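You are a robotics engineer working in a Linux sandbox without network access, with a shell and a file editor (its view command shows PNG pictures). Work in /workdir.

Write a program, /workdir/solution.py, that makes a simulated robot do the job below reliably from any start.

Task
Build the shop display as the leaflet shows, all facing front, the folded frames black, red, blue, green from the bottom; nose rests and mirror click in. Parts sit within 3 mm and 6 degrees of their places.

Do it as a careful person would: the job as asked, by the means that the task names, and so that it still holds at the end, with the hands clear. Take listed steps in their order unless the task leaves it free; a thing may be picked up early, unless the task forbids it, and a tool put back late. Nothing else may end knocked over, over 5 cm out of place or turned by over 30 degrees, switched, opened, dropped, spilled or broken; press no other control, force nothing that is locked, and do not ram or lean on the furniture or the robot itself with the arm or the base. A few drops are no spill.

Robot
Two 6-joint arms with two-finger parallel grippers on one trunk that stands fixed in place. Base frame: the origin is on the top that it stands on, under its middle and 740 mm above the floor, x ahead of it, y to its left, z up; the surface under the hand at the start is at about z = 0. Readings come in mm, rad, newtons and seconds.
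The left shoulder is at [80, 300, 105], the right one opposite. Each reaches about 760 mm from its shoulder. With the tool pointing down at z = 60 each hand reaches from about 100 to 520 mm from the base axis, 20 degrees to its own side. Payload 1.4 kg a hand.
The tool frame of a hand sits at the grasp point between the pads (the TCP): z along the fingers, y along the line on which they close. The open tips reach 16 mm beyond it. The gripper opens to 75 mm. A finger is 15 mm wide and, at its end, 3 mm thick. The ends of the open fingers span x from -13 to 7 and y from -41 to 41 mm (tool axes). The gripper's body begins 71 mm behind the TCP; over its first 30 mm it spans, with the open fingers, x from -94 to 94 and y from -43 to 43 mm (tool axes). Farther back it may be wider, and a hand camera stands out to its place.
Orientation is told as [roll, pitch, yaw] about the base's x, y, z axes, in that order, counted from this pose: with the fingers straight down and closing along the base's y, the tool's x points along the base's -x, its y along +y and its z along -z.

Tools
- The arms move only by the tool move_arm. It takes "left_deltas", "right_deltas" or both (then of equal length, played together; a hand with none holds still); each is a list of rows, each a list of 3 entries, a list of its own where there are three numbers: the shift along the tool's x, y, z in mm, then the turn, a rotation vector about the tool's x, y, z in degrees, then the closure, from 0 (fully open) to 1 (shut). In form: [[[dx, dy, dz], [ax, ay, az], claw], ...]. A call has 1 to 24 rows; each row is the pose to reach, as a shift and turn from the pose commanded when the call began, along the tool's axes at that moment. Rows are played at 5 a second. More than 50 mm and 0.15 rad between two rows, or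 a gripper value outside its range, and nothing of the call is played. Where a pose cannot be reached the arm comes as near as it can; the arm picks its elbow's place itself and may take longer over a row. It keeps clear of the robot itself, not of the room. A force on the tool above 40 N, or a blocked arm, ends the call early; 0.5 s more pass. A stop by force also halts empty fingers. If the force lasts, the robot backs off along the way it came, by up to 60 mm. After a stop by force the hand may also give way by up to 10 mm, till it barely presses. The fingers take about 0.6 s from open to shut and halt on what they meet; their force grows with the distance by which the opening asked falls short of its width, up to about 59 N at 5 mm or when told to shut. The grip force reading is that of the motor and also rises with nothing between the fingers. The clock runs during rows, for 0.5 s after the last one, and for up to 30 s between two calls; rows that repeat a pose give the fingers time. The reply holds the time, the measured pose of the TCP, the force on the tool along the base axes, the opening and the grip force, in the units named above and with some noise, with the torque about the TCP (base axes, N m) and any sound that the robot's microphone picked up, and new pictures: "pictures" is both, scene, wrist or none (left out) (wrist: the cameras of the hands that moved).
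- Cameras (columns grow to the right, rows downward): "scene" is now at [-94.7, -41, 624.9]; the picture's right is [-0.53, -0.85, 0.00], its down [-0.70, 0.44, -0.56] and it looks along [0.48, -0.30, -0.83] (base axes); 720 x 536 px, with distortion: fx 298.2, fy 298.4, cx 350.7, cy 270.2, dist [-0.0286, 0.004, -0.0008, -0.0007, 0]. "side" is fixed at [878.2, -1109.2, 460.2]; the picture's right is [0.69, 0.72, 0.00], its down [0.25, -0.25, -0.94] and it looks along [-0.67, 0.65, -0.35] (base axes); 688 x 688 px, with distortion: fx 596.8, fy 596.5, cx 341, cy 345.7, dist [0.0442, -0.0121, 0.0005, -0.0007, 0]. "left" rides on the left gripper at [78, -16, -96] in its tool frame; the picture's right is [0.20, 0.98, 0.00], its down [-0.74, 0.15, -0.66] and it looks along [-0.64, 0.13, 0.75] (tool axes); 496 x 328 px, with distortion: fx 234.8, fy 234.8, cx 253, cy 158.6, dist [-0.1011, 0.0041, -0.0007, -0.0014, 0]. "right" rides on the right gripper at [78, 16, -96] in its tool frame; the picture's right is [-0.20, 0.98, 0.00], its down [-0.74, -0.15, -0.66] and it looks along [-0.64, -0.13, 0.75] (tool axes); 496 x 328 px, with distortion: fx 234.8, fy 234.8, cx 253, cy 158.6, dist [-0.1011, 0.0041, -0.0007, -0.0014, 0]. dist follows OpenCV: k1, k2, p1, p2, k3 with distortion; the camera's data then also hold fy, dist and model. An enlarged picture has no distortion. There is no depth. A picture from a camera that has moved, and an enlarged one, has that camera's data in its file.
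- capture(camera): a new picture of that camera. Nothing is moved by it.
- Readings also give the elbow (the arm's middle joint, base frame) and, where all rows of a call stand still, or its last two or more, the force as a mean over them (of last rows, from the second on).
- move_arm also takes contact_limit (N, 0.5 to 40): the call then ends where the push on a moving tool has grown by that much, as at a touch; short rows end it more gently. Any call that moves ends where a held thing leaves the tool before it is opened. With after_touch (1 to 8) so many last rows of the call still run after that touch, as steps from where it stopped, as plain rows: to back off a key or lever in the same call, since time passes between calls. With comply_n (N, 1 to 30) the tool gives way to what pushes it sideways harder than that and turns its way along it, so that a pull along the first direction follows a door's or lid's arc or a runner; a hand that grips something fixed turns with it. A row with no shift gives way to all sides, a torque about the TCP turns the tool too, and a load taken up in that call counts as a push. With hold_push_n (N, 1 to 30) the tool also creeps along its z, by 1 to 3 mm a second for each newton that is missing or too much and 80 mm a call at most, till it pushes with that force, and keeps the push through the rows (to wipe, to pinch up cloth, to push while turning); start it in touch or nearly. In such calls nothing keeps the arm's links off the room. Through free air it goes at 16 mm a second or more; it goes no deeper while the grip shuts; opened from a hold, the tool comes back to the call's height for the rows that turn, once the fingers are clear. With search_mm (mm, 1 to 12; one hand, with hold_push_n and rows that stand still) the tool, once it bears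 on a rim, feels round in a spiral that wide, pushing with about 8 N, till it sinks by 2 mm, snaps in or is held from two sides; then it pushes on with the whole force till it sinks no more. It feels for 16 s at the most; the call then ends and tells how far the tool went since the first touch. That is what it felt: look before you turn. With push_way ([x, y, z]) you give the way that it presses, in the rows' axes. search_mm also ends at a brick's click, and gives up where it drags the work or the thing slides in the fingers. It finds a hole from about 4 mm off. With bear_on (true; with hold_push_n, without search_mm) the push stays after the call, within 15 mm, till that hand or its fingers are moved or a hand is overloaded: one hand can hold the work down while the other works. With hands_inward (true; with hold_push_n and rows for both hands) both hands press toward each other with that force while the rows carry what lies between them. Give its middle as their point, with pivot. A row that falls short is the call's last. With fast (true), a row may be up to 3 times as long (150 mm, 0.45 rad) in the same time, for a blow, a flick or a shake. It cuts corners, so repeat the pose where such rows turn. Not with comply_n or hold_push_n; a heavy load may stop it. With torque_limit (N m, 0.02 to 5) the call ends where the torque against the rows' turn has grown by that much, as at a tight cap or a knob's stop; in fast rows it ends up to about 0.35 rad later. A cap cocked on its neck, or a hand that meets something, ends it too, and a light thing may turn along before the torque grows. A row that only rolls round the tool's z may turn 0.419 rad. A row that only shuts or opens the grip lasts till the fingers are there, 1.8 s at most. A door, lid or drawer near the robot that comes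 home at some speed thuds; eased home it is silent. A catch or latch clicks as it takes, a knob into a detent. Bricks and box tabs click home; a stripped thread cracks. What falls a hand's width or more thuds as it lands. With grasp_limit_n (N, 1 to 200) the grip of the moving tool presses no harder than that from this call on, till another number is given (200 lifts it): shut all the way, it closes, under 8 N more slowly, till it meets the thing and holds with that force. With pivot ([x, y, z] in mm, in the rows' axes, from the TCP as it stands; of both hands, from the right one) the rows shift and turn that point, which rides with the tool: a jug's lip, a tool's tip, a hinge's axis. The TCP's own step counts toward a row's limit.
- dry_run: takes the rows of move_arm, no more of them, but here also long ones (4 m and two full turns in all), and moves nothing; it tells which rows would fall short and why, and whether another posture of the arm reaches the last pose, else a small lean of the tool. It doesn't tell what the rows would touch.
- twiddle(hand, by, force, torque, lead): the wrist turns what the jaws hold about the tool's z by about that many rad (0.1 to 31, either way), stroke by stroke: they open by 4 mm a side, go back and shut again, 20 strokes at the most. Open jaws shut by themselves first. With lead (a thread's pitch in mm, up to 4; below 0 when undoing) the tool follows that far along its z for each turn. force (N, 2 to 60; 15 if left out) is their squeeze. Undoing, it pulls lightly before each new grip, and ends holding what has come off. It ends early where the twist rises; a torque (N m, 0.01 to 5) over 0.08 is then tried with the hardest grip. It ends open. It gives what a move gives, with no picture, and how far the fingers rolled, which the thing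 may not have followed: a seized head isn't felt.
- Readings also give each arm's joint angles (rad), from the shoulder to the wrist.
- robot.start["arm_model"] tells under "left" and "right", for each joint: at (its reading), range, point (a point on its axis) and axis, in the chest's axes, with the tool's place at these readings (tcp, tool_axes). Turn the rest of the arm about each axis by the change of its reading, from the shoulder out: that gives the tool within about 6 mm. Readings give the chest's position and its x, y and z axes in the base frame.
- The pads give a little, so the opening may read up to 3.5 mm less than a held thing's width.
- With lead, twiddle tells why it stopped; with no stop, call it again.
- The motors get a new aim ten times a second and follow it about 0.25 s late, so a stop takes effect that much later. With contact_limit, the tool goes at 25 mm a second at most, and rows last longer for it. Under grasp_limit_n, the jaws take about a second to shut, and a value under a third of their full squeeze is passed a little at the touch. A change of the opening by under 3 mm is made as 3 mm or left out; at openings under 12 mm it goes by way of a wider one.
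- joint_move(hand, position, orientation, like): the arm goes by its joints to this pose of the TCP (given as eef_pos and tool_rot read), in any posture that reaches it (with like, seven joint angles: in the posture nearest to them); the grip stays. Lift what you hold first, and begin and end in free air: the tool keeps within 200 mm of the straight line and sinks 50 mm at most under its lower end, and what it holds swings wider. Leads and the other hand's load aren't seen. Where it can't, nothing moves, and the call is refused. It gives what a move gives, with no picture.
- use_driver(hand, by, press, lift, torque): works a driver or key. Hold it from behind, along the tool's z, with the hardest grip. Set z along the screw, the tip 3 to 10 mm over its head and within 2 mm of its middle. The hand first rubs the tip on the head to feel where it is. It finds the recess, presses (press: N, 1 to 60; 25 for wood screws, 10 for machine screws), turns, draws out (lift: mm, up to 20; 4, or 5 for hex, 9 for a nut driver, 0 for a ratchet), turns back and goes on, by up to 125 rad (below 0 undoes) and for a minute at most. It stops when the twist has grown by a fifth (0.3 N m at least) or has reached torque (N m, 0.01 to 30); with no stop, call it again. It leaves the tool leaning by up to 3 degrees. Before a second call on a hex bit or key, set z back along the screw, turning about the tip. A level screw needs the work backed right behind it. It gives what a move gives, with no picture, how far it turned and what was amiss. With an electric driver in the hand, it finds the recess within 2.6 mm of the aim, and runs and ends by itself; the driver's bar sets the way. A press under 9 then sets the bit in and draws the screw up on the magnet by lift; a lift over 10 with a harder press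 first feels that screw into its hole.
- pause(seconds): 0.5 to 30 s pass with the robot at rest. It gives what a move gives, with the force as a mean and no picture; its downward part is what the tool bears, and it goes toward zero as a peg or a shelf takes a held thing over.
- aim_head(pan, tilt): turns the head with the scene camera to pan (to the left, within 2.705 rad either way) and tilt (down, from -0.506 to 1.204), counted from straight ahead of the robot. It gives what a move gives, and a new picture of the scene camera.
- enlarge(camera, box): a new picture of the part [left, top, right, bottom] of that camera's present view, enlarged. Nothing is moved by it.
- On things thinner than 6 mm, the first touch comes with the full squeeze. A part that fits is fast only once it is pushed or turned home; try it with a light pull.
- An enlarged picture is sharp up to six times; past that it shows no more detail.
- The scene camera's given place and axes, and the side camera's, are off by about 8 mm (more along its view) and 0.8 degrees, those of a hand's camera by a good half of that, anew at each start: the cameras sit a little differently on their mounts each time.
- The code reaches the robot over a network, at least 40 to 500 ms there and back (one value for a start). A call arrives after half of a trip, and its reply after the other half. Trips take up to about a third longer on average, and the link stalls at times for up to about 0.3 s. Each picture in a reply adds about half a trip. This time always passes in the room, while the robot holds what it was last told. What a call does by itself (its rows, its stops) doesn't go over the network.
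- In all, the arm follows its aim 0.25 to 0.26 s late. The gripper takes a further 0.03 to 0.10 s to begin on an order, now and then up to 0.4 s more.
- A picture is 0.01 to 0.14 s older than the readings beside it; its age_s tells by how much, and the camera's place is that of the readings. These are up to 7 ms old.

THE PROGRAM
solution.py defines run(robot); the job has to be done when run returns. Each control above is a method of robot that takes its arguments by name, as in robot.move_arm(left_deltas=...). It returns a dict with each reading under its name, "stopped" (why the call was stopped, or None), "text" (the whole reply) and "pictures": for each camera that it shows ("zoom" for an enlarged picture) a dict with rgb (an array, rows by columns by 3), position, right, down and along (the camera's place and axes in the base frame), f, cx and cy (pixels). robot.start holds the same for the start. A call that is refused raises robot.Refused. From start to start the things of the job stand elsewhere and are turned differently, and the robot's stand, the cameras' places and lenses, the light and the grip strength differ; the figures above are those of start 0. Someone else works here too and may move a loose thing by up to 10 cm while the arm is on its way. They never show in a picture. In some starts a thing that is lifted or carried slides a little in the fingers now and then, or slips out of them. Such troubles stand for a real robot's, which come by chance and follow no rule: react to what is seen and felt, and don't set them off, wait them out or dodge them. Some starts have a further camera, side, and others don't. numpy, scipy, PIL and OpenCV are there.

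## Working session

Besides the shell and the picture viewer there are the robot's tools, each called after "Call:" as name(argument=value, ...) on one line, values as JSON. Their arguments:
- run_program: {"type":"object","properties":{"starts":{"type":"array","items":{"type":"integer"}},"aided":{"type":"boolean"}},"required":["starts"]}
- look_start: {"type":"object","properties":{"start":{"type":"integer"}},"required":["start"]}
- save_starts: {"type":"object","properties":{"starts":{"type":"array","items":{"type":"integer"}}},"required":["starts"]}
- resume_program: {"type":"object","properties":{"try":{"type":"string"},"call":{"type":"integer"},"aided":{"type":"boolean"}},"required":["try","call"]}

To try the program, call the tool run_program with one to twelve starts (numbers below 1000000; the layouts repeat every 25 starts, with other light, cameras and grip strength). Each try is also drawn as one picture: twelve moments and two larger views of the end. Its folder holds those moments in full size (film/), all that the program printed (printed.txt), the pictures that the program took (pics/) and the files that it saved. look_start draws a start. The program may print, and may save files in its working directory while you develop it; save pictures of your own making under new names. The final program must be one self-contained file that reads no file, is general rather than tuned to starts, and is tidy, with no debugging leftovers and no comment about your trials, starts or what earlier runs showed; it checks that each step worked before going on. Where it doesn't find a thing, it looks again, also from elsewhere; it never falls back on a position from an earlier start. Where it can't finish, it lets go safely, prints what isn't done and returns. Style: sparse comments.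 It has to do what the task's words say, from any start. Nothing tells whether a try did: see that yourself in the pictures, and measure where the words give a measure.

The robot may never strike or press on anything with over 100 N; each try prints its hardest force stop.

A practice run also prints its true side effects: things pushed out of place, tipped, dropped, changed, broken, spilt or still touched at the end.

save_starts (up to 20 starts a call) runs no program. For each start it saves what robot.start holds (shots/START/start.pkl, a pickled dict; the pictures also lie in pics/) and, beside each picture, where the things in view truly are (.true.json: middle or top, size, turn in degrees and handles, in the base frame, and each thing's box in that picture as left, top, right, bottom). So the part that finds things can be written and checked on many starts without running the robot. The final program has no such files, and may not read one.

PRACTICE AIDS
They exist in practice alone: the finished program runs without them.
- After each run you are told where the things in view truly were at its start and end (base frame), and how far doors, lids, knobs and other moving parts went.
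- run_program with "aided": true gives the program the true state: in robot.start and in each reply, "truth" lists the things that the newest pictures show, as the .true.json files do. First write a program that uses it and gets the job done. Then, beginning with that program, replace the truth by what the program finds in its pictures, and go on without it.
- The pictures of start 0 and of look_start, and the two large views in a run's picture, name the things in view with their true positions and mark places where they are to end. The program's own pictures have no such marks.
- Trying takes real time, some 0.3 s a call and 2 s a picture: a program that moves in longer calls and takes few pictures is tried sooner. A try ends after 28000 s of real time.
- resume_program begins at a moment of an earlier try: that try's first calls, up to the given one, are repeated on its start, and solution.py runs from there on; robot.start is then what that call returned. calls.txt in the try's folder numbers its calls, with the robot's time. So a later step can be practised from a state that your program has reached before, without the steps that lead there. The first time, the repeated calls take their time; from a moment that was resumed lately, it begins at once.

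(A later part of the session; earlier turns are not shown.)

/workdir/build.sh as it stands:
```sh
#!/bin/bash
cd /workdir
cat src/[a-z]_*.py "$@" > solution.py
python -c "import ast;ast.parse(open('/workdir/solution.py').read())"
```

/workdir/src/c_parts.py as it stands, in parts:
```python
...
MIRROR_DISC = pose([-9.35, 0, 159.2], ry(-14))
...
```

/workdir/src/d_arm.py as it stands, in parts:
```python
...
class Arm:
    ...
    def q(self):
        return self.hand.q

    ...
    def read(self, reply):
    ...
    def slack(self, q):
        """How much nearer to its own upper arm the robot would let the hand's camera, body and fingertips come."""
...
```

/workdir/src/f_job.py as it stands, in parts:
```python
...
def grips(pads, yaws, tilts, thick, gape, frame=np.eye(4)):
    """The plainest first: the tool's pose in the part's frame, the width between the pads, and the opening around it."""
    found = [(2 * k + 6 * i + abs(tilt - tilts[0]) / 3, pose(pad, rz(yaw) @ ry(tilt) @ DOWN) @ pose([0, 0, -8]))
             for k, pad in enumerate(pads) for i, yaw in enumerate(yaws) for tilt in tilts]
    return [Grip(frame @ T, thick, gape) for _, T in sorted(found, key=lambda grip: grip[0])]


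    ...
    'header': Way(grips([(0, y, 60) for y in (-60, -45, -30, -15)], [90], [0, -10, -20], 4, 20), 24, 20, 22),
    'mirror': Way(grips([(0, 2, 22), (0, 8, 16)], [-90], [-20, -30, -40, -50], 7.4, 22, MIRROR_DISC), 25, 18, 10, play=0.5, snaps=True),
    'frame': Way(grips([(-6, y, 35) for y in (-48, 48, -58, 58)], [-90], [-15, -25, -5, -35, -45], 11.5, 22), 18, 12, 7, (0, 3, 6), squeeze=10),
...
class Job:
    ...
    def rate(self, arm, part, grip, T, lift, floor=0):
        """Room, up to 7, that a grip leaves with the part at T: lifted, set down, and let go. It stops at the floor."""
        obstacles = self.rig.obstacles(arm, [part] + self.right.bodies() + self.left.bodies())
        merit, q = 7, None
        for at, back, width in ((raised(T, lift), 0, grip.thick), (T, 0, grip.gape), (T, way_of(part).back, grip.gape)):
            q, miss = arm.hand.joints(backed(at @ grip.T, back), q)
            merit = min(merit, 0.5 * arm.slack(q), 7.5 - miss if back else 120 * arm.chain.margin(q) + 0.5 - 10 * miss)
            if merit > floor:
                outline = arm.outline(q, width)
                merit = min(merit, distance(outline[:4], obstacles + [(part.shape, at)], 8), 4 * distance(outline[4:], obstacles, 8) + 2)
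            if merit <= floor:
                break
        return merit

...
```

```bash
cd /workdir && cat exp/dev.py exp/say.sh exp/lk.py exp/p1.py exp/tail.py exp/lay.py
```

```text
import pickle, time, os, sys
np.set_printoptions(precision=2, suppress=True, linewidth=200)

class Logged:
    """Development wrapper: records calls, readings and pictures."""
    def __init__(self, robot):
        self._r = robot
        self.start = robot.start
        self.Refused = robot.Refused
        self.f = open('log.pkl', 'wb')
        self.tag = ''
        self.n = 0
        self._save('start', {}, robot.start)
    def _save(self, name, kw, r):
        d = {k: v for k, v in r.items() if k != 'pictures'}
        d['pictures'] = {c: dict(p, rgb=cv2.imencode('.png', p['rgb'])[1]) for c, p in (r.get('pictures') or {}).items()}
        pickle.dump(dict(n=self.n, name=name, kw=kw, r=d, tag=self.tag, t=time.time()), self.f)
        self.f.flush()
    def note(self, name, **kw):
        pickle.dump(dict(n=self.n, name=name, kw=kw, r={'pictures': {}}, tag=self.tag, t=time.time()), self.f)
        self.f.flush()
    def __getattr__(self, name):
        fn = getattr(self._r, name)
        def call(**kw):
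            r = fn(**kw)
            self.n += 1
            self._save(name, kw, r)
            return r
        return call


import json
def fmt(w):
    if isinstance(w, np.ndarray) and w.shape == (6,): return '[%.1f %.1f %.1f | %.1f %.1f %.1f]' % (*w[:3], *np.degrees(w[3:]))
    if isinstance(w, (float, np.floating)): return '%.2f' % w
    return str(w)
LOG = {}
def say(*words):
    r = LOG['robot']
    with open('say.txt', 'a') as f: f.write('%d %s\n' % (r.n, ' '.join(map(fmt, words))))
Job.say = lambda self, *w: say(*w)
_learn = Rig.learn
_picture = Rig.picture
def picture(self, *a, **k):
    v = _picture(self, *a, **k)
    v.n = LOG['robot'].n if 'robot' in LOG else 0
    return v
Rig.picture = picture
_play = Arm.play
def play(self, aims, **o):
    try: _play(self, aims, **o)
    finally:
        if 'robot' in LOG: LOG['robot'].note('aims', side=self.side, aims=np.array(aims), q=self.q, sag=self.sag, drag=self.drag.copy(), by=sys._getframe(1).f_code.co_name, goal=sys._getframe(1).f_locals.get('q'))
Arm.play = play
def learn(self, views, shown):
    if 'robot' in LOG:
        with open('state_%04d.pkl' % LOG['robot'].n, 'wb') as f: Saver(f).dump((self, views, shown))
    t = time.process_time()
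    fit = _learn(self, views, shown)
    if 'robot' in LOG:
        say('  look %.1fs' % (time.process_time() - t), ' '.join('%s:%d/%d' % (b.name[:6], 100 * fit.firmness(b), fit.laid(b)) for b in fit.support if fit.laid(b) > 10))
        ims = []
        for v in views:
            im = v.rgb.copy()
            for m in fit.marks:
                if m.view is v:
                    for p, g in zip(v.project(apply(m.body.world(), m.local()))[0], getattr(m, 'good', [1] * len(m.edge))):
                        cv2.circle(im, tuple(np.round(p * 16).astype(int).tolist()), 12, (0, 255, 255) if g else (255, 0, 255), -1, cv2.LINE_AA, 4)
            ims.append(cv2.resize(im, (int(im.shape[1] * 480 / im.shape[0]), 480), interpolation=cv2.INTER_CUBIC))
        cv2.imwrite('look_%04d.jpg' % LOG['robot'].n, np.hstack(ims)[:, :, ::-1])
    return fit
Rig.learn = learn

class Saver(pickle.Pickler):
    def persistent_id(self, o):
        if isinstance(o, type) and globals().get(o.__name__) is o: return 'class', o.__name__
        if isinstance(o, Logged): return 'robot', ''
        if isinstance(o, np.ndarray) and o.ndim == 3 and o.shape[0] > 200 and o.shape[1] > 200 and o.shape[2] == 3: return 'big', ''
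        if isinstance(o, Shape):
            for k, s in SHAPES.items():
                if s is o: return 'shape', k
class Loader(pickle.Unpickler):
    def persistent_load(self, p):
        return {'class': lambda: globals()[p[1]], 'robot': lambda: LOG.get('robot'), 'shape': lambda: SHAPES[p[1]], 'big': lambda: None}[p[0]]()

def run(robot):
    import traceback
    cfg = json.load(open('/workdir/dev.json'))
    robot = LOG['robot'] = Logged(robot)
    if cfg.get('from') and robot.start.get('clock', 1) > 0:
        job, first, robot.n = Loader(open(cfg['from'], 'rb')).load()
        if cfg.get('patch'): exec(cfg['patch'])
    else:
        job, first = Job(robot), 0
    try:
        for k, step in list(enumerate(job.steps()))[first:cfg.get('stop', 99)] + [(None, None)]:
            k = cfg.get('stop', 99) if k is None else k
            with open('ckpt_%02d_call%d.pkl' % (k, robot.n), 'wb') as f: Saver(f).dump((job, k, robot.n))
            if step is None: break
            say('==', k, *step)
            getattr(job, step[0])(*step[1:])
    except Exception:
        say(traceback.format_exc())
        print('failed')
    with open('end.pkl', 'wb') as f: Saver(f).dump((job, None, robot.n))
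#!/bin/bash
# say.sh RUN [from] : compact log; looks show only the least firm bodies
python - "$@" <<'P'
import sys,glob,re
d=glob.glob('/workdir/runs/%s*'%sys.argv[1])[0]; a=int(sys.argv[2]) if len(sys.argv)>2 else 0; b=int(sys.argv[3]) if len(sys.argv)>3 else 9999
cur=''; n=0
for l in open(d+'/say.txt'):
    w=l.split()
    if w and w[0].isdigit(): n=int(w[0])
    if not a<=n<=b: continue
    if len(w)>2 and w[1] in('plan','grasp'): cur=w[2][:6]
    if len(w)>1 and w[1]=='look':
        it=re.findall(r'(\w+) ?:(\d+)/(\d+)',l)
        print(n,'  look',' '.join('%s:%s/%s'%i for i in it if int(i[1])<50 or (i[0]==cur and cur not in('shelf','rest','panel'))))
    else: print(l.rstrip()[:200])
P
import cv2,numpy as np,sys,glob
d=glob.glob(f'/workdir/runs/{sys.argv[1]}*')[0]
ims=[cv2.imread(f'{d}/look_{int(n):04d}.jpg') for n in sys.argv[2:]]
w=max(i.shape[1] for i in ims)
cv2.imwrite('/workdir/tmp/m.png',np.vstack([cv2.copyMakeBorder(i,0,0,0,w-i.shape[1],0) for i in ims]))
from lib import *
from lay import layout
import time,sys
def world(k,upto=0):
    Rig.learn=lambda *a:None
    job=Job(Still(k))
    def add(kind,T):
        root=Node(kind,None,T)
        B=[Node(name,SHAPES[name],pose(pl),root) for name,*pl in KITS.get(kind,[(kind,0,0,0)])]; job.things+=B
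        if kind not in KITS: B[0].T,B[0].parent=T,None
        return B
    for n,p in (('rack',[285,-530,0]),('plate',[115,-685,0]),('header',[115,-65,0]),('strip',[280,95,0])): add(n,pose(p))
    sq=['black','green']
    for t in layout(k):
        T=pose(t['centre'][:2]+[0],rz(t['yaw']-90)); n=t['name']
        if 'plinth' in n: job.plinth=add('plinth',T)[0]
        if 'shelf' in n: add('shelf',T)
        if 'frame' in n: add('red' if 'oval' in n else 'blue' if 'round' in n else sq.pop(0),T@pose([4.3,0,0]))
    return job
def desc(g):
    G=g.T; pad=apply(G,[0,0,8]); yaw=round(math.degrees(math.atan2(-G[0,1],G[1,1])))
    return '(%d,%d,%d)w%dt%d'%(*pad.round(),yaw,round(math.degrees(rotvec(rz(-yaw)@G[:3,:3]@DOWN)[1])))
_t=Arm.travel
def tr(a,q):
    a.goal=q; t=time.time()
    try: _t(a,q)
    except Trouble as e:
        print('\n   !!',e)
        for p in (a.q,q): print('       ',p,why(a,p,a.width,a.load and (a.load.shape,a.load.T)))
        a.follow([q])
    if time.time()-t>3: print('[%.0fs]'%(time.time()-t),end='')
Arm.travel=tr
def fo(a,p):
    a.hand.q=p[-1]; a.hand.correct(0); a.opening=a.width
    for finger, s in zip(a.fingers, (1, -1)): finger.T = pose([0, s * a.opening / 2, 0])
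Arm.follow=fo
Arm.settle=lambda *a:None
SELF=[]
def selfd(a,q):
    links,T=a.hand.links(q); up=lambda P:[(s,pose([0,0,500])@T) for s,T in P]
    return distance(up(a.outline(q,a.width)[2:]),up([(l.shape,links[l.index]@l.home) for l in a.links[:2]]),60)
def sl(a,g,*k):
    a.follow([a.straight(g,5)[-1]]); d=a.slack(a.q)
    if a.q[2]>1.95: ALL.append((a.side,a.q,a.width,d))
    if d<14: SELF.append((a.side,a.q,a.width,d))
Arm.slide=sl
Arm.trim=lambda a,g,*k,**kw:sl(a,g)
def dip(a,angle): a.follow([a.q+np.eye(6)[1]*angle])
Arm.dip=dip
def gr(a,w,f=None):
    a.width=w; a.opening=w or a.thick
    if not w: a.follow=lambda p:(fo(a,p),setattr(a,'opening',a.thick))
    else: a.__dict__.pop('follow',None)
Arm.grip=gr
Job.confirm=lambda *a:True
Job.press=lambda *a:True
Belief.reset=Belief.loosen=Belief.fade=lambda *a:None
Belief.doubt=lambda *a:0
Rig.look=lambda *a:type('F',(),{'firmness':lambda s,b:1})()
_g=Job.grasp
def g2(s,arm,part,grip): arm.thick=grip.thick; print(arm.side[0]+desc(grip),end=' '); return _g(s,arm,part,grip)
Job.grasp=g2
def say(s,*w):
    if w[0]=='hover' and os.environ.get('ONLY'): print(s.right.q if s.right.load else s.left.q,end=' ')
    if w[0]=='closed' and os.environ.get('ONLY'): print(s.right.q,s.left.q,end=' ')
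    if w[0]=='plan': print('|',w[1],'%.1f'%w[2],'x%d'%w[3][0],end=' ')
    if w[0]=='relay': print('RELAY %.1f x%d y%d w%d'%(w[1],*w[2][:2],w[3]),end=' ')
    if w[0]=='later': print('|',w[1],'later %.1f'%w[2],end=' ')
    if w[0]=='hover' and w[1]: print('L%d'%w[1],end=' ')
Job.say=say
ALL=[]
import os
def skip(job,s):
    if not os.environ.get('ONLY') or s[0] in os.environ['ONLY']: return False
    k=s[0]
    if k in('panel','shelf','rest','plate','header','mirror'):
        p=job.loose(k)[0]; T=SEATS[k][s[1]] if k in('panel','shelf') else SEATS[k]
        p.parent,p.T=job.seated('shelf',s[1]) if k=='rest' else job.plinth,T; job.seats[p]=job.seat(T,p.parent)
    return True
if __name__=='__main__':
  for k in sys.argv[1:]:
    k,*p=map(int,k.split(',')); job=world(k); t=time.time()
    if p: job.plinth.parent.T=pose([p[0],p[1],0],rz(p[2]))
    print(k,job.plinth.world()[:2,3],'%.0f'%heading(job.plinth.world()))
    for s in job.steps():
        try:
            if s[0] not in('begin','frames') and not skip(job,s): 
                SELF.clear(); getattr(job,s[0])(*s[1:])
                if SELF: m=min(SELF,key=lambda m:m[3]); print('\n      SELF',s,m[0],m[1],'%.0f'%m[3])
        except Trouble as e: print('\n   FAIL',s,e); break
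    print('\n  %.0fs'%(time.time()-t),flush=True)
    pickle.dump(ALL,open('/workdir/tmp/self_%s.pkl'%sys.argv[1],'wb'))
from util import *
import sys
L=load(glob.glob(f'/workdir/runs/{sys.argv[1]}*/log.pkl')[0])
a,b=int(sys.argv[2]),int(sys.argv[3])
side=sys.argv[4] if len(sys.argv)>4 else 'right'
for e in L:
    if a<=e['n']<=b and side+'_eef_pos' in e['r']:
        r=e['r']; kw=e['kw']
        print(e['n'],e['name'],len(kw.get(side+'_deltas',[])),np.array(r[side+'_eef_pos']),np.array(r[side+'_joint angles'])[MOVING],'F',np.array(r[side+'_wrist_force']),'o',r[side+'_opening'],r['stopped'], [l for l in r['text'].split('\n') if 'sound' in l.lower()])
import json,glob
def layout(k):
    out={}
    for f in sorted(glob.glob(f'/workdir/shots/{k}/pics/*.true.json')):
        tr=json.load(open(f)); tr=tr['things'] if isinstance(tr,dict) else tr
        for t in tr: out[(t['name'],tuple(t.get('centre',t.get('top'))))]=t
    return list(out.values())
if __name__=='__main__':
    for k in range(12):
        L=layout(k)
        print(k,[(t['centre'][:2],t['yaw']-90) for t in L if 'plinth' in t['name']],[(t['name'][4:6],int(t['centre'][0]),int(t['centre'][1]),int(t['yaw']-90)) for t in L if 'frame' in t['name']])
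```

```bash
cd /workdir && python - <<'P'
import re
s=open('src/f_job.py').read()
s=s.replace("[-90], [-20, -30, -40, -50], 7.4, 22, MIRROR_DISC)","[-90], [-55, -50, -60], 7.4, 22, MIRROR_DISC)")
s=s.replace("grips([(0, 2, 22), (0, 8, 16)]","grips([(0, 8, 12), (0, 2, 22)]")
s=s.replace("merit = min(merit, 0.5 * arm.slack(q), 7.5","merit = min(merit, 0.5 * arm.slack(q), 20 * (q[2] - 0.5), 7.5")
open('src/f_job.py','w').write(s)
import json
json.dump({"stop":19,"from":"/workdir/runs/016_start0/ckpt_18_call665.pkl","patch":"for a in job.rig.arms: a.chain.low, a.chain.high = np.maximum(a.chain.low, [-2, -1.3, 0.55, -1, 0.65, -3]), np.minimum(a.chain.high, [2, 2, 2.55, 2, 2.5, 3]); a.aim=None"},open('dev.json','w'))
P
./build.sh exp/dev.py; cat exp/lib.py | head -50; cd exp; (time python p1.py 0 1 2 3 4 5 > ../tmp/p1a.txt 2>&1 &) ; time python p1.py 6 7 8 9 10 11 > ../tmp/p1b.txt 2>&1; sleep 20; cat ../tmp/p1a.txt ../tmp/p1b.txt
```

```text
from util import *
import glob as _g
for _f in sorted(_g.glob('/workdir/src/[a-z]_*.py')): exec(compile(open(_f).read(),_f,'exec'))
_s=open('/workdir/exp/vis.py').read(); exec(_s[_s.index('def rectify'):])
class Still:
    class Refused(Exception): pass
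    def __init__(s,k): s.start=pickle.load(open(f'/workdir/shots/{k}/start.pkl','rb'))
class Rep:
    def __init__(s,L): s.start=dict(L[0]['r'],pictures={p['kind']:p for p in pics(L[:1])})
def at(rig,L,n):
    r=[e['r'] for e in L if e['n']<=n and 'right_eef_pos' in e['r']][-1]
    for a in rig.arms: a.read(r)
def why(arm,q,width,load=None,but=()):
    rig=arm.rig; names=['upper','fore','wrist','hand','f1','f2','load']
    B=[b for b in rig.bodies() if b not in but and b not in arm.links and arm.hand not in b.line()]
    O=[(b.name,b.placed()) for b in B]+[('pole',(POLE,np.eye(4))),('behind',(BEHIND,np.eye(4)))]
    out=[]
    for n,p in zip(names,arm.outline(q,width,load)):
        d0=distance([p],[],30); out.append((d0,n,'bench'))
        out+=[(d,n,m) for m,o in O for d in [distance([p],[o],30)] if d<d0]
    return 'm%.2f(J%d) '%(arm.chain.margin(q),1+np.minimum(q-arm.chain.low,arm.chain.high-q).argmin())+' '.join('%s-%s:%.1f'%(n,m,d) for d,n,m in sorted(out)[:4] if d<22)
_s=open('/workdir/exp/dev.py').read(); LOG={}
exec(_s[_s.index('class Logged'):_s.index('import json')]); exec(_s[_s.index('class Saver'):_s.index('def run(')])
def ckpt(run,name='end'):
    return Loader(open(glob.glob(f'/workdir/runs/{run}*/{name}*.pkl')[0],'rb')).load()[0]

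_logs={}
def logof(run):
    d=glob.glob(f'/workdir/runs/{run}*')[0]
    if d not in _logs: _logs.clear(); _logs[d]=load(d+'/log.pkl')
    return d,_logs[d]
def state(run,n):
    """rig, views, shown as they were before the look that ended with call n"""
    d,L=logof(run)
    rig,views,shown=Loader(open(f'{d}/state_{n:04d}.pkl','rb')).load()
    for v in views:
        v.rgb=pics([e for e in L if e['n']==v.n and e['r']['pictures']])[0]['rgb']; v.smooth=cv2.GaussianBlur(v.rgb.astype(np.float32),(0,0),0.8)
    return rig,views,shown
def states(run): return sorted(int(f[-8:-4]) for f in glob.glob(logof(run)[0]+'/state_*.pkl'))
def drawn(fit,views,h=480):
    ims=[]
    for v in views:
        im=v.rgb.copy()
        for m in fit.marks:
            if m.view is v:
                for p,g in zip(v.project(apply(m.body.world(),m.local()))[0],getattr(m,'good',[1]*len(m.edge))):
                    cv2.circle(im,tuple(np.round(p*16).astype(int).tolist()),12,(0,255,255) if g else (255,0,255),-1,cv2.LINE_AA,4)
        ims.append(cv2.resize(im,(int(im.shape[1]*h/im.shape[0]),h),interpolation=cv2.INTER_CUBIC))
    return np.hstack(ims)
def told(fit): return ' '.join('%s:%d,%d/%d'%(b.name[:6],100*fit.firmness(b),100*fit.share(b),fit.laid(b)) for b in fit.support if fit.laid(b)>10)
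0 [ 316. -324.] 0
| panel 7.0 x283 r(22,0,32)w0t0 | panel 7.0 x283 r(22,0,32)w0t0 | shelf 7.0 x400 r(0,0,10)w90t0 | shelf 7.0 x336 r(0,0,10)w90t0 | shelf 7.0 x274 r(0,0,10)w90t0 | shelf 7.0 x193 r(0,-48,10)w90t10 | rest 7.0 x270 r(0,0,16)w90t-10 | rest 7.0 x205 r(0,0,16)w90t0 | rest 6.2 x400 r(0,0,11)w0t-25 | rest 6.2 x335 r(0,0,11)w0t-25 | plate 7.0 x115 r(0,0,29)w-90t0 | black later 7.0 | red later 4.3 RELAY 7.0 x215 y-130 w90 r(-6,48,35)w-90t-15 | blue later 7.0 | green later 4.4 r(0,-30,60)w90t-20 l(0,88,58)w-90t-55 | mirror 7.0 x140 l(-12,8,171)w-90t-55 | black 7.0 x279 r(-6,48,35)w-90t-15 | red 7.0 x215 r(-6,-48,35)w-90t-15 | blue 7.0 x231 r(-6,-48,35)w-90t-15 | green 4.4 x366 r(-6,-58,35)w-90t-45 
  17s
1 [ 313. -344.] 0
| panel 7.0 x283 r(22,0,32)w0t0 | panel 7.0 x283 r(22,0,32)w0t0 | shelf 7.0 x420 r(0,0,10)w90t0 | shelf 7.0 x325 r(0,0,10)w90t0 | shelf 7.0 x262 r(0,0,10)w90t0 | shelf 7.0 x188 r(0,-48,10)w90t10 | rest 7.0 x270 r(0,0,16)w90t-10 | rest 7.0 x205 r(0,0,16)w90t0 | rest 6.2 x400 r(0,0,11)w0t-25 | rest 6.2 x335 r(0,0,11)w0t-25 | plate 7.0 x115 r(0,0,29)w-90t0 | black later 7.0 | red later 3.8 RELAY 7.0 x215 y-130 w90 r(-6,48,35)w-90t-15 | blue later 7.0 | green later 0.5 RELAY 7.0 x215 y-79 w90 r(-6,48,35)w-90t-25 r(0,-45,60)w90t-20 l(0,88,58)w-90t-55 
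      SELF ('header',) right [ 1.26 -0.45  2.38  0.87  1.47 -0.29] 14
| mirror 7.0 x140 l(-12,8,171)w-90t-55 | black 7.0 x240 r(-6,-48,35)w-90t-15 | red 7.0 x215 r(-6,-48,35)w-90t-15 | blue 7.0 x197 r(-6,-48,35)w-90t-15 | green 7.0 x215 r(-6,-48,35)w-90t-15 
  18s
2 [ 272. -322.] -4
| panel 7.0 x283 r(22,0,32)w0t0 | panel 7.0 x283 r(22,0,32)w0t0 | shelf 7.0 x328 r(0,0,10)w90t-10 | shelf 7.0 x257 r(0,0,10)w90t0 | shelf 2.7 x415 RELAY 7.0 x265 y-55 w0 l(0,48,10)w-90t-10 r(0,0,10)w90t0 | shelf 4.2 x186 r(0,-62,10)w90t10 L6 | rest 7.0 x270 r(0,0,16)w90t-10 | rest 7.0 x205 r(0,0,16)w90t0 | rest 0.5 x400 RELAY 7.0 x270 y95 w0 l(0,0,16)w-90t0 r(0,0,16)w90t-10 | rest 2.1 x335 r(0,0,11)w0t-25 
      SELF ('rest', 3) right [-0.27 -0.73  2.2   1.23  1.49 -0.18] 12
| plate 7.0 x115 r(0,0,29)w-90t0 | black later 6.3 | red later 0.5 RELAY 7.0 x215 y-130 w90 r(-6,48,35)w-90t-25 | blue later 7.0 | green later 0.5 RELAY 2.1 x215 y-79 w90 r(-6,48,35)w-90t-15 r(0,-45,60)w90t-20 l(0,75,58)w-90t-55 
      SELF ('header',) right [ 1.26 -0.45  2.38  0.86  1.47 -0.29] 14
| mirror 7.0 x140 l(-12,8,171)w-90t-55 | black 6.3 x239 r(-6,-58,35)w-90t-35 | red 7.0 x215 r(-6,-48,35)w-90t-15 | blue 7.0 x169 r(-6,-48,35)w-90t-15 | green 2.1 x215 r(-6,-58,35)w-90t-15 L3 
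  30s
3 [ 308. -345.] -3
| panel 7.0 x283 r(22,0,32)w0t0 | panel 7.0 x283 r(22,0,32)w0t0 | shelf 7.0 x413 r(0,0,10)w90t0 | shelf 7.0 x328 r(0,0,10)w90t0 | shelf 7.0 x171 r(0,0,10)w90t10 | shelf 7.0 x255 r(0,-48,10)w90t10 | rest 7.0 x270 r(0,0,16)w90t-10 | rest 7.0 x205 r(0,0,16)w90t0 | rest 6.2 x400 r(0,0,11)w0t-25 | rest 6.2 x335 r(0,0,11)w0t-25 | plate 7.0 x115 r(0,0,29)w-90t0 | black later 7.0 | red later 7.0 | blue later 7.0 | green later 7.0 r(0,-30,60)w90t-20 l(0,88,58)w-90t-55 | mirror 7.0 x140 l(-12,8,171)w-90t-55 | black 7.0 x187 r(-6,-48,35)w-90t-15 | red 7.0 x424 r(-6,58,35)w-90t-35 | blue 7.0 x241 r(-6,48,35)w-90t-15 | green 7.0 x334 r(-6,-58,35)w-90t-45 
  18s
4 [ 302. -313.] -3
| panel 7.0 x283 r(22,0,32)w0t0 | panel 7.0 x283 r(22,0,32)w0t0 | shelf 7.0 x438 r(0,0,10)w-90t10 | shelf 7.0 x371 r(0,-25,10)w90t0 | shelf 7.0 x211 r(0,0,10)w90t0 | shelf 6.8 x277 r(0,-62,10)w90t20 | rest 7.0 x270 r(0,0,16)w90t-10 | rest 7.0 x205 r(0,0,16)w90t0 | rest 6.2 x400 r(0,0,11)w0t-25 | rest 6.2 x335 r(0,0,11)w0t-25 | plate 7.0 x115 r(0,0,29)w-90t0 | black later 6.9 | red later 0.5 RELAY 7.0 x215 y-130 w90 r(-6,48,35)w-90t-25 | blue later 7.0 | green later 0.5 RELAY 3.2 x215 y-79 w90 r(-6,58,35)w-90t-35 r(0,-45,60)w90t-20 l(0,75,58)w-90t-55 
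      SELF ('header',) right [ 1.26 -0.45  2.38  0.87  1.47 -0.29] 14
| mirror 7.0 x140 l(-12,8,171)w-90t-55 | black 6.9 x293 r(-6,48,35)w-90t-25 | red 7.0 x215 r(-6,-48,35)w-90t-15 | blue 7.0 x203 r(-6,-48,35)w-90t-15 | green 3.2 x215 r(-6,-58,35)w-90t-5 L6 
  20s
5 [ 294. -319.] -5
| panel 7.0 x283 r(22,0,32)w0t0 | panel 7.0 x283 r(22,0,32)w0t0 | shelf 7.0 x432 r(0,-25,10)w-90t0 | shelf 7.0 x357 r(0,0,10)w90t0 | shelf 7.0 x270 r(0,0,10)w90t0 | shelf 6.0 x187 r(0,-62,10)w90t10 L3 | rest 7.0 x270 r(0,0,16)w90t-10 | rest 7.0 x205 r(0,0,16)w90t0 | rest 6.0 x400 r(0,0,11)w0t-35 | rest 6.2 x335 r(0,0,11)w0t-25 | plate 7.0 x115 r(0,0,29)w-90t0 | black later 7.0 | red later 0.5 RELAY 7.0 x215 y-130 w90 r(-6,48,35)w-90t-25 | blue later 7.0 | green later 0.5 RELAY 2.1 x215 y-79 w90 r(-6,48,35)w-90t-25 r(0,-30,60)w90t-20 l(0,75,58)w-90t-55 | mirror 7.0 x140 l(-12,8,171)w-90t-55 | black 7.0 x277 r(-6,48,35)w-90t-15 | red 7.0 x215 r(-6,-48,35)w-90t-15 | blue 7.0 x209 r(-6,-48,35)w-90t-15 | green 2.1 x215 r(-6,-58,35)w-90t-15 L3 
  17s
6 [ 305. -325.] 2
| panel 7.0 x283 r(22,0,32)w0t0 | panel 7.0 x283 r(22,0,32)w0t0 | shelf 7.0 x403 r(0,-25,10)w90t-10 | shelf 7.0 x333 r(0,0,10)w90t0 | shelf 7.0 x256 r(0,0,10)w90t0 | shelf 7.0 x188 r(0,-48,10)w90t10 | rest 7.0 x270 r(0,0,16)w90t-10 | rest 7.0 x205 r(0,0,16)w90t0 | rest 6.2 x400 r(0,0,11)w0t-25 | rest 6.2 x335 r(0,0,11)w0t-25 | plate 7.0 x115 r(0,0,29)w-90t0 | black later 7.0 | red later 3.7 RELAY 7.0 x215 y-130 w90 r(-6,48,35)w-90t-25 | blue later 7.0 | green later 6.9 r(0,-45,60)w90t-20 l(0,88,58)w-90t-55 
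      SELF ('header',) right [ 1.26 -0.45  2.38  0.87  1.47 -0.29] 14
| mirror 7.0 x140 l(-12,8,171)w-90t-55 | black 7.0 x273 r(-6,48,35)w-90t-15 | red 7.0 x215 r(-6,-48,35)w-90t-15 | blue 7.0 x192 r(-6,-48,35)w-90t-15 | green 6.9 x367 r(-6,-58,35)w-90t-45 
  19s
7 [ 285. -322.] 6
| panel 7.0 x283 r(22,0,32)w0t0 | panel 7.0 x283 r(22,0,32)w0t0 | shelf 7.0 x337 r(0,-48,10)w90t-10 | shelf 7.0 x261 r(0,0,10)w90t0 | shelf 0.5 x413 RELAY 7.0 x265 y-55 w0 l(0,48,10)w-90t-10 r(0,0,10)w90t0 | shelf 7.0 x181 r(0,-62,10)w90t10 | rest 7.0 x270 r(0,0,16)w90t-10 | rest 7.0 x205 r(0,0,16)w90t0 | rest 6.0 x400 r(0,0,11)w0t-35 | rest 6.2 x335 r(0,0,11)w0t-25 | plate 7.0 x115 r(0,0,29)w-90t0 | black later 7.0 | red later 0.5 RELAY 7.0 x215 y-130 w90 r(-6,48,35)w-90t-25 | blue later 7.0 | green later 0.5 RELAY 7.0 x215 y-79 w90 r(-6,48,35)w-90t-25 r(0,-30,60)w90t-20 l(0,88,58)w-90t-55 | mirror 7.0 x140 l(-12,8,171)w-90t-55 | black 7.0 x303 r(-6,48,35)w-90t-25 | red 7.0 x215 r(-6,-48,35)w-90t-15 | blue 7.0 x206 r(-6,-48,35)w-90t-15 | green 7.0 x215 r(-6,-48,35)w-90t-15 
  34s
8 [ 298. -322.] -2
| panel 7.0 x283 r(22,0,32)w0t0 | panel 7.0 x283 r(22,0,32)w0t0 | shelf 7.0 x429 r(0,-25,10)w-90t10 | shelf 7.0 x338 r(0,0,10)w90t0 | shelf 7.0 x261 r(0,0,10)w90t0 | shelf 7.0 x174 r(0,-62,10)w90t10 | rest 7.0 x270 r(0,0,16)w90t-10 | rest 7.0 x205 r(0,0,16)w90t0 | rest 6.2 x400 r(0,0,11)w0t-25 | rest 6.2 x335 r(0,0,11)w0t-25 | plate 7.0 x115 r(0,0,29)w-90t0 | black later 7.0 | red later 0.5 RELAY 6.9 x215 y-130 w90 r(-6,48,35)w-90t-15 | blue later 7.0 | green later 0.5 RELAY 6.0 x215 y-79 w90 r(-6,48,35)w-90t-15 r(0,-30,60)w90t-20 l(0,75,58)w-90t-55 | mirror 7.0 x140 l(-12,8,171)w-90t-55 | black 7.0 x281 r(-6,48,35)w-90t-15 | red 7.0 x215 r(-6,-48,35)w-90t-15 | blue 7.0 x223 r(-6,-48,35)w-90t-15 | green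 6.0 x215 r(-6,-58,35)w-90t-25 
  20s
9 [ 266. -331.] -1
| panel 7.0 x283 r(22,0,32)w0t0 | panel 7.0 x283 r(22,0,32)w0t0 | shelf 7.0 x329 r(0,-62,10)w-90t10 | shelf 7.0 x256 r(0,0,10)w90t-10 | shelf 0.5 x410 RELAY 7.0 x265 y-55 w0 l(0,48,10)w-90t-10 r(0,-25,10)w90t-10 | shelf 6.0 x188 r(0,-62,10)w90t20 L3 | rest 7.0 x205 r(0,0,16)w90t0 | rest 4.4 x270 r(0,0,16)w90t-20 | rest 0.5 x400 RELAY 7.0 x205 y95 w0 l(0,0,16)w-90t0 r(0,0,16)w90t0 | rest 2.9 x335 r(0,0,11)w0t-35 
      SELF ('rest', 3) right [-0.54 -0.88  2.28  1.18  1.28 -0.44] 8
| plate 7.0 x115 r(0,0,29)w-90t0 | black later 0.5 RELAY 6.0 x215 y-130 w90 r(-6,48,35)w-90t-15 | red later 0.5 RELAY 7.0 x215 y-79 w90 r(-6,48,35)w-90t-35 | blue later 7.0 | green later 0.5 RELAY 7.0 x215 y-28 w90 r(-6,48,35)w-90t-15 r(0,-45,60)w90t-20 l(0,75,58)w-90t-55 
      SELF ('header',) right [ 1.26 -0.45  2.38  0.86  1.47 -0.29] 14
| mirror 7.0 x140 l(-12,8,171)w-90t-55 | black 6.0 x215 r(-6,-48,35)w-90t-15 L3 | red 7.0 x215 r(-6,-48,35)w-90t-15 | blue 7.0 x189 r(-6,-48,35)w-90t-25 | green 7.0 x215 r(-6,-58,35)w-90t-25 
  40s
10 [ 276. -339.] 4
| panel 7.0 x283 r(22,0,32)w0t0 | panel 7.0 x283 r(22,0,32)w0t0 | shelf 5.1 x338 r(0,25,10)w90t10 L3 | shelf 7.0 x269 r(0,0,10)w90t0 | shelf 0.5 x417 RELAY 5.7 x265 y-55 w0 l(0,25,10)w-90t-20 r(0,0,10)w90t0 | shelf 7.0 x177 r(0,-62,10)w90t10 | rest 5.2 x270 r(0,0,16)w90t-20 | rest 7.0 x205 r(0,0,16)w90t0 | rest 6.0 x400 r(0,0,11)w0t-35 | rest 6.2 x335 r(0,0,11)w0t-25 | plate 2.1 x115 r(0,0,29)w-90t0 | black later 7.0 | red later 0.5 RELAY 7.0 x215 y-130 w90 r(-6,48,35)w-90t-15 | blue later 6.7 | green later 0.5 RELAY 7.0 x215 y-79 w90 r(-6,48,35)w-90t-15 r(0,-45,60)w90t-20 l(0,88,58)w-90t-55 
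      SELF ('header',) right [ 1.26 -0.45  2.38  0.87  1.47 -0.29] 12
| mirror 7.0 x140 l(-12,8,171)w-90t-55 | black 7.0 x271 r(-6,-48,35)w-90t-35 | red 7.0 x215 r(-6,-48,35)w-90t-15 | blue 7.0 x209 r(-6,-48,35)w-90t-15 | green 7.0 x215 r(-6,-48,35)w-90t-15 
  27s
11 [ 285. -345.] -1
| panel 7.0 x283 r(22,0,32)w0t0 | panel 7.0 x283 r(22,0,32)w0t0 | shelf 7.0 x259 r(0,0,10)w90t0 | shelf 7.0 x195 r(0,0,10)w90t0 | shelf 0.5 x432 RELAY 6.8 x235 y-55 w0 l(0,48,10)w-90t-10 r(0,0,10)w90t0 | shelf 7.0 x340 r(0,-25,10)w-90t-10 | rest 7.0 x270 r(0,0,16)w90t-10 | rest 7.0 x205 r(0,0,16)w90t0 | rest 6.2 x400 r(0,0,11)w0t-25 | rest 6.2 x335 r(0,0,11)w0t-25 | plate 7.0 x115 r(0,0,29)w-90t0 | black later 7.0 | red later 4.8 | blue later 7.0 | green later 5.4 r(0,-30,60)w90t-20 l(0,88,58)w-90t-55 | mirror 7.0 x140 l(-12,8,171)w-90t-55 | black 7.0 x312 r(-6,48,35)w-90t-25 | red 4.8 x419 r(-6,48,35)w-90t-45 L3 | blue 7.0 x207 r(-6,-48,35)w-90t-15 | green 7.0 x275 r(-6,-58,35)w-90t-45 
  22s
real	1m59.691s
user	1m59.037s
sys	0m0.115s

real	2m41.640s
user	2m40.515s
sys	0m0.124s
```

Call:
resume_program(try="016_start0", call=665, aided=true)

```text
start 0: the program ran to its end; ended at 1537 s after 196 calls; force stops 0; side effects: cd mirror is still touched; picture: runs/023_start0/film.png
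truly, at the start (base frame, mm): display plinth middle [316.0, -324.0, 10.0], turned 90.0 degrees; stepped side panel middle [283.0, -558.0, 91.0], turned 90.0 degrees; stepped side panel middle [283.0, -502.0, 91.0], turned 90.0 degrees; display shelf middle [400.0, -73.0, 6.0], turned 90.0 degrees; new square frame middle [275.0, -717.0, 21.0], turned 95.0 degrees; display shelf middle [336.0, -60.0, 6.0], turned 90.0 degrees; new oval frame middle [434.0, -629.0, 20.0], turned 92.0 degrees; display shelf middle [274.0, -72.0, 6.0], turned 89.0 degrees; new round frame middle [227.0, -694.0, 23.0], turned 79.0 degrees; display shelf middle [193.0, -58.0, 6.0], turned 88.0 degrees; new square frame middle [362.0, -717.0, 21.0], turned 94.0 degrees; header board middle [115.0, -65.0, 38.0], turned 90.0 degrees; name plate middle [115.0, -685.0, 21.0], turned 90.0 degrees; nose rest middle [205.0, 95.0, 20.0], turned 90.0 degrees; nose rest middle [270.0, 95.0, 20.0], turned 90.0 degrees; nose rest middle [335.0, 95.0, 20.0], turned 90.0 degrees
truly, at the end (base frame, mm): display plinth middle [316.0, -324.0, 10.0], turned 90.0 degrees; stepped side panel middle [304.0, -422.0, 95.0], turned 90.0 degrees; stepped side panel middle [305.0, -256.0, 95.0], turned 90.0 degrees; display shelf middle [410.0, -340.0, 42.0], turned 90.0 degrees; new square frame middle [275.0, -717.0, 21.0], turned 95.0 degrees; display shelf middle [352.0, -339.0, 72.0], turned 90.0 degrees; new oval frame middle [434.0, -629.0, 20.0], turned 92.0 degrees; display shelf middle [294.0, -339.0, 102.0], turned 90.0 degrees; new round frame middle [227.0, -694.0, 23.0], turned 79.0 degrees; display shelf middle [236.0, -339.0, 132.0], turned 90.0 degrees; new square frame middle [240.0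, -132.0, 21.0], turned -179.0 degrees; header board middle [189.0, -339.0, 194.0], turned 90.0 degrees; name plate middle [448.0, -341.0, 25.0], turned 90.0 degrees; nose rest middle [306.0, -339.0, 108.0], turned 89.0 degrees; nose rest middle [364.0, -340.0, 78.0], turned 89.0 degrees; nose rest middle [237.0, -338.0, 138.0], turned 88.0 degrees
failed
```

```bash
cd /workdir && exp/say.sh 023 | tail -70; cat runs/023_start0/printed.txt | tail
```

```text
665 == 18 mirror
665 plan mirror 7.00 [149.43  94.37  13.57]
672   look mirror:54/120 green:48/24
677   look mirror:60/128 green:46/25
680 grasp mirror [0.6 0.0 0.4 | -0.1 0.9 -0.9]
681 closed 8.20
685   look mirror:60/144
685 held [-2.4 -2.5 0.8 | -0.6 0.7 -0.0]
690   look mirror:56/105
698   look green:45/105 mirror:17/90
701   look green:44/103 mirror:22/89
701 lost sight
704 hover 0 [0. 0.] [-1.0 -1.7 1.4 | 0.1 0.5 0.5] [1.79 6.12 1.53]
707 dipped [-0.87 -2.88 -6.12] [-0.8  1.5  0.1]
708 lowered [1.2 -2.8 4.4 | -0.4 -0.2 -0.2] [ 1.9 -3.1  3.1]
716   look mirror:53/93 green:45/103
726   look mirror:51/90
730 hover 0 [0. 0.] [-0.7 -0.4 -0.6 | -0.4 -0.1 0.1] [0.52 0.47 0.59]
731 dipped [ 0.69 -0.93 -1.22] [-1.1  1.9 -0.7]
732 lowered [2.1 -1.2 3.1 | -0.3 -0.3 0.3] [-0.1 -2.3  4.9]
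740   look mirror:54/91 green:49/103
749   look mirror:55/96
753   look mirror:50/97 green:45/104
762 hover 0 [0.   0.25] [-11.4 1.7 -2.7 | -0.7 -0.9 0.6] [0.55 0.55 0.55]
765 dipped [  2.09 -11.58   2.64] [-1.   3.1  1.8]
776   look mirror:53/94
783   look mirror:53/94
791 hover 0 [0.   0.25] [-1.8 -3.1 0.2 | -0.7 0.3 0.5] [0.55 0.57 0.55]
794 dipped [-0.42 -3.95  2.14] [-1.   4.5  2.1]
800   look mirror:57/93 green:49/106
805 hover 0 [0.   0.25] [-1.3 -3.5 0.2 | -0.9 0.4 0.6] [0.48 0.49 0.52]
808 dipped [ 0.71 -0.89 -7.29] [-0.6  2.5  2.6]
809 lowered [2.7 -0.7 3.2 | -0.3 -0.6 0.3] [ 0.5 -3.6  3.5]
816   look mirror:53/93
819   look mirror:43/94
822   look mirror:56/91
826   look mirror:50/95 green:49/106
826 hover 0 [-0.25  0.25] [1.7 -2.1 -0.1 | -0.3 -0.3 0.4] [0.42 0.42 0.54]
829 dipped [ 0.14 -2.26  1.68] [-0.9  3.7  1.4]
835   look mirror:46/96 green:49/106
842 hover 0 [-0.25  0.25] [1.8 -3.6 -1.6 | -0.3 -0.7 1.0] [0.55 0.57 0.57]
845 dipped [-0.46 -1.46  1.59] [-1.8  4.6  1.9]
851   look mirror:55/92 green:45/104
854   look mirror:55/97 green:45/104
856 hover 0 [-0.25  0.25] [0.8 -4.2 -1.5 | -0.1 -0.5 1.6] [0.42 0.41 0.47]
859 dipped [ 0.85 -0.57 -6.96] [ 0.1  2.4 -0.1]
860 lowered [2.6 -0.5 2.1 | -0.2 -0.3 0.0] [-1.4  2.8  0.6]
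861 Traceback (most recent call last):
  File "solution.py", line 1915, in run
    getattr(job, step[0])(*step[1:])
    ~~~~~~~~~~~~~~~~~~~~~^^^^^^^^^^^
  File "solution.py", line 1805, in mirror
    self.fit(self.left, self.loose('mirror'), self.seat(SEATS['mirror']))
    ~~~~~~~~^^^^^^^^^^^^^^^^^^^^^^^^^^^^^^^^^^^^^^^^^^^^^^^^^^^^^^^^^^^^^
  File "solution.py", line 1732, in fit
    self.place(arm, part, seat)
    ~~~~~~~~~~^^^^^^^^^^^^^^^^^
  File "solution.py", line 1697, in place
    if self.press(arm, part, seat):
       ~~~~~~~~~~^^^^^^^^^^^^^^^^^
  File "solution.py", line 1687, in press
    arm.play([q + arm.sag + lean * f for f in (*np.linspace(last, level, 3)[1:], level, level)])
    ~~~~~~~~^^^^^^^^^^^^^^^^^^^^^^^^^^^^^^^^^^^^^^^^^^^^^^^^^^^^^^^^^^^^^^^^^^^^^^^^^^^^^^^^^^^^
  File "solution.py", line 1865, in play
    try: _play(self, aims, **o)
         ~~~~~^^^^^^^^^^^^^^^^^
  File "solution.py", line 947, in play
    raise Trouble(f"the {self.side} arm was stopped: {reply['stopped']}")
<run_path>.Trouble: the left arm was stopped: stopped in row 5 (left hand): the arm was blocked; the commanded pose is now the measured one

failed
```

View /workdir/runs/023_start0/film.png

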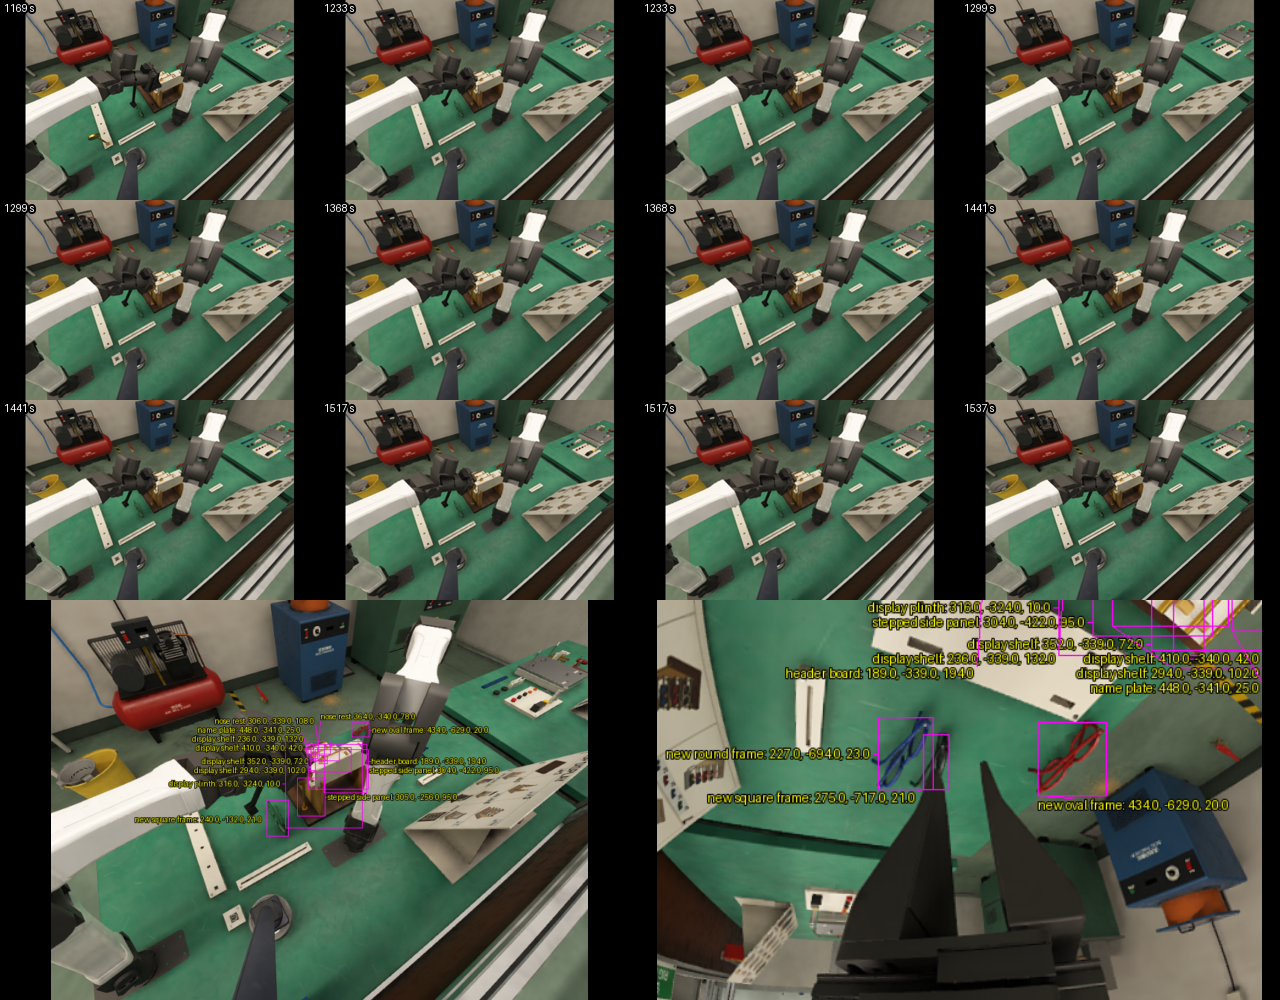

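```bash
cd /workdir/exp && python lk.py 023 690 726 854 && python tail.py 023 700 712 left; python tail.py 023 856 870 left; cat aims.py
```

```text
702 move_arm 8 [ 227.  -201.4  199. ] [ 1.23  0.35  1.36  0.52  1.4  -0.41] F [-0.3 -0.5 -0.5] o 8.0 None []
703 move_arm 8 [ 226.9 -200.5  198.1] [ 1.23  0.35  1.36  0.52  1.4  -0.42] F [1.  0.6 3.2] o 8.0 None []
704 move_arm 8 [ 226.7 -200.7  198. ] [ 1.23  0.35  1.36  0.51  1.4  -0.42] F [-0.8  2.   2.2] o 8.0 None []
705 move_arm 6 [ 226.8 -200.9  198. ] [ 1.23  0.35  1.36  0.51  1.4  -0.42] F [-0.4  0.   1.5] o 8.0 None []
706 move_arm 6 [ 226.  -201.3  198. ] [ 1.23  0.35  1.36  0.51  1.4  -0.42] F [-1.8  4.7  1.1] o 8.0 None []
707 move_arm 6 [ 226.8 -204.9  189.5] [ 1.23  0.37  1.36  0.51  1.4  -0.42] F [-0.8  1.5  0.1] o 8.0 None []
708 move_arm 8 [ 229.2 -201.3  189.3] [ 1.22  0.35  1.41  0.46  1.39 -0.41] F [ 1.9 -3.1  3.1] o 8.0 None []
709 move_arm 4 [ 228.2 -201.3  195. ] [ 1.22  0.35  1.39  0.49  1.39 -0.41] F [ 0.   2.5 -3.1] o 8.0 None []
710 move_arm 6 [ 227.  -201.3  195.7] [ 1.23  0.35  1.39  0.49  1.39 -0.41] F [ 0.2  0.4 -2. ] o 8.0 None []
711 move_arm 6 [ 226.7 -200.7  198.5] [ 1.23  0.34  1.39  0.48  1.39 -0.41] F [ 1.9 -2.1 -0.4] o 8.0 None []
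712 move_arm 8 [ 227.9 -200.6  197.5] [ 1.23  0.34  1.39  0.49  1.39 -0.41] F [-0.5 -0.5  0.5] o 8.0 None []
856 move_arm 8 [ 222.9 -199.3  200. ] [ 1.23  0.31  1.44  0.44  1.4  -0.41] F [-0.1  1.8 -0.6] o 8.0 None []
857 move_arm 6 [ 222.6 -199.7  198.9] [ 1.24  0.31  1.44  0.44  1.4  -0.41] F [-0.3  2.4  0.4] o 8.0 None []
858 move_arm 6 [ 222.6 -199.8  198.8] [ 1.24  0.31  1.44  0.44  1.4  -0.41] F [-0.3  3.   1.1] o 8.0 None []
859 move_arm 6 [ 224.1 -202.3  190.5] [ 1.24  0.33  1.44  0.43  1.41 -0.41] F [ 0.1  2.4 -0.1] o 8.0 None []
860 move_arm 6 [ 229.  -201.6  189.8] [ 1.22  0.33  1.44  0.43  1.4  -0.39] F [-1.4  2.8  0.6] o 8.0 None []
861 move_arm 5 [ 227.8 -201.6  189.4] [ 1.23  0.33  1.44  0.43  1.4  -0.39] F [ 0.2 -0.1  0.9] o 8.0 stopped in row 5 (left hand): the arm was blocked; the commanded pose is now the measured one []
from util import *
import sys
L=load(glob.glob(f'/workdir/runs/{sys.argv[1]}*/log.pkl')[0])
a,b=int(sys.argv[2]),int(sys.argv[3])
np.set_printoptions(precision=0,suppress=True)
last=None
for e in L:
    if 'right_eef_pos' in e['r']: last=e['r']
    if a<=e['n']<=b and e['name']=='aims':
        k=e['kw']; g=k['goal']
        print(e['n'],k['by'][:6],'q',k['q']*1e3,'aim-q',(k['aims'][-1]-k['sag']-k['q'])*1e3,'sag',k['sag']*1e3,'F',np.array(last[k['side']+'_wrist_force']),*(('miss',(g-k['q'])*1e3) if k['by']=='trim' else ()))
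```

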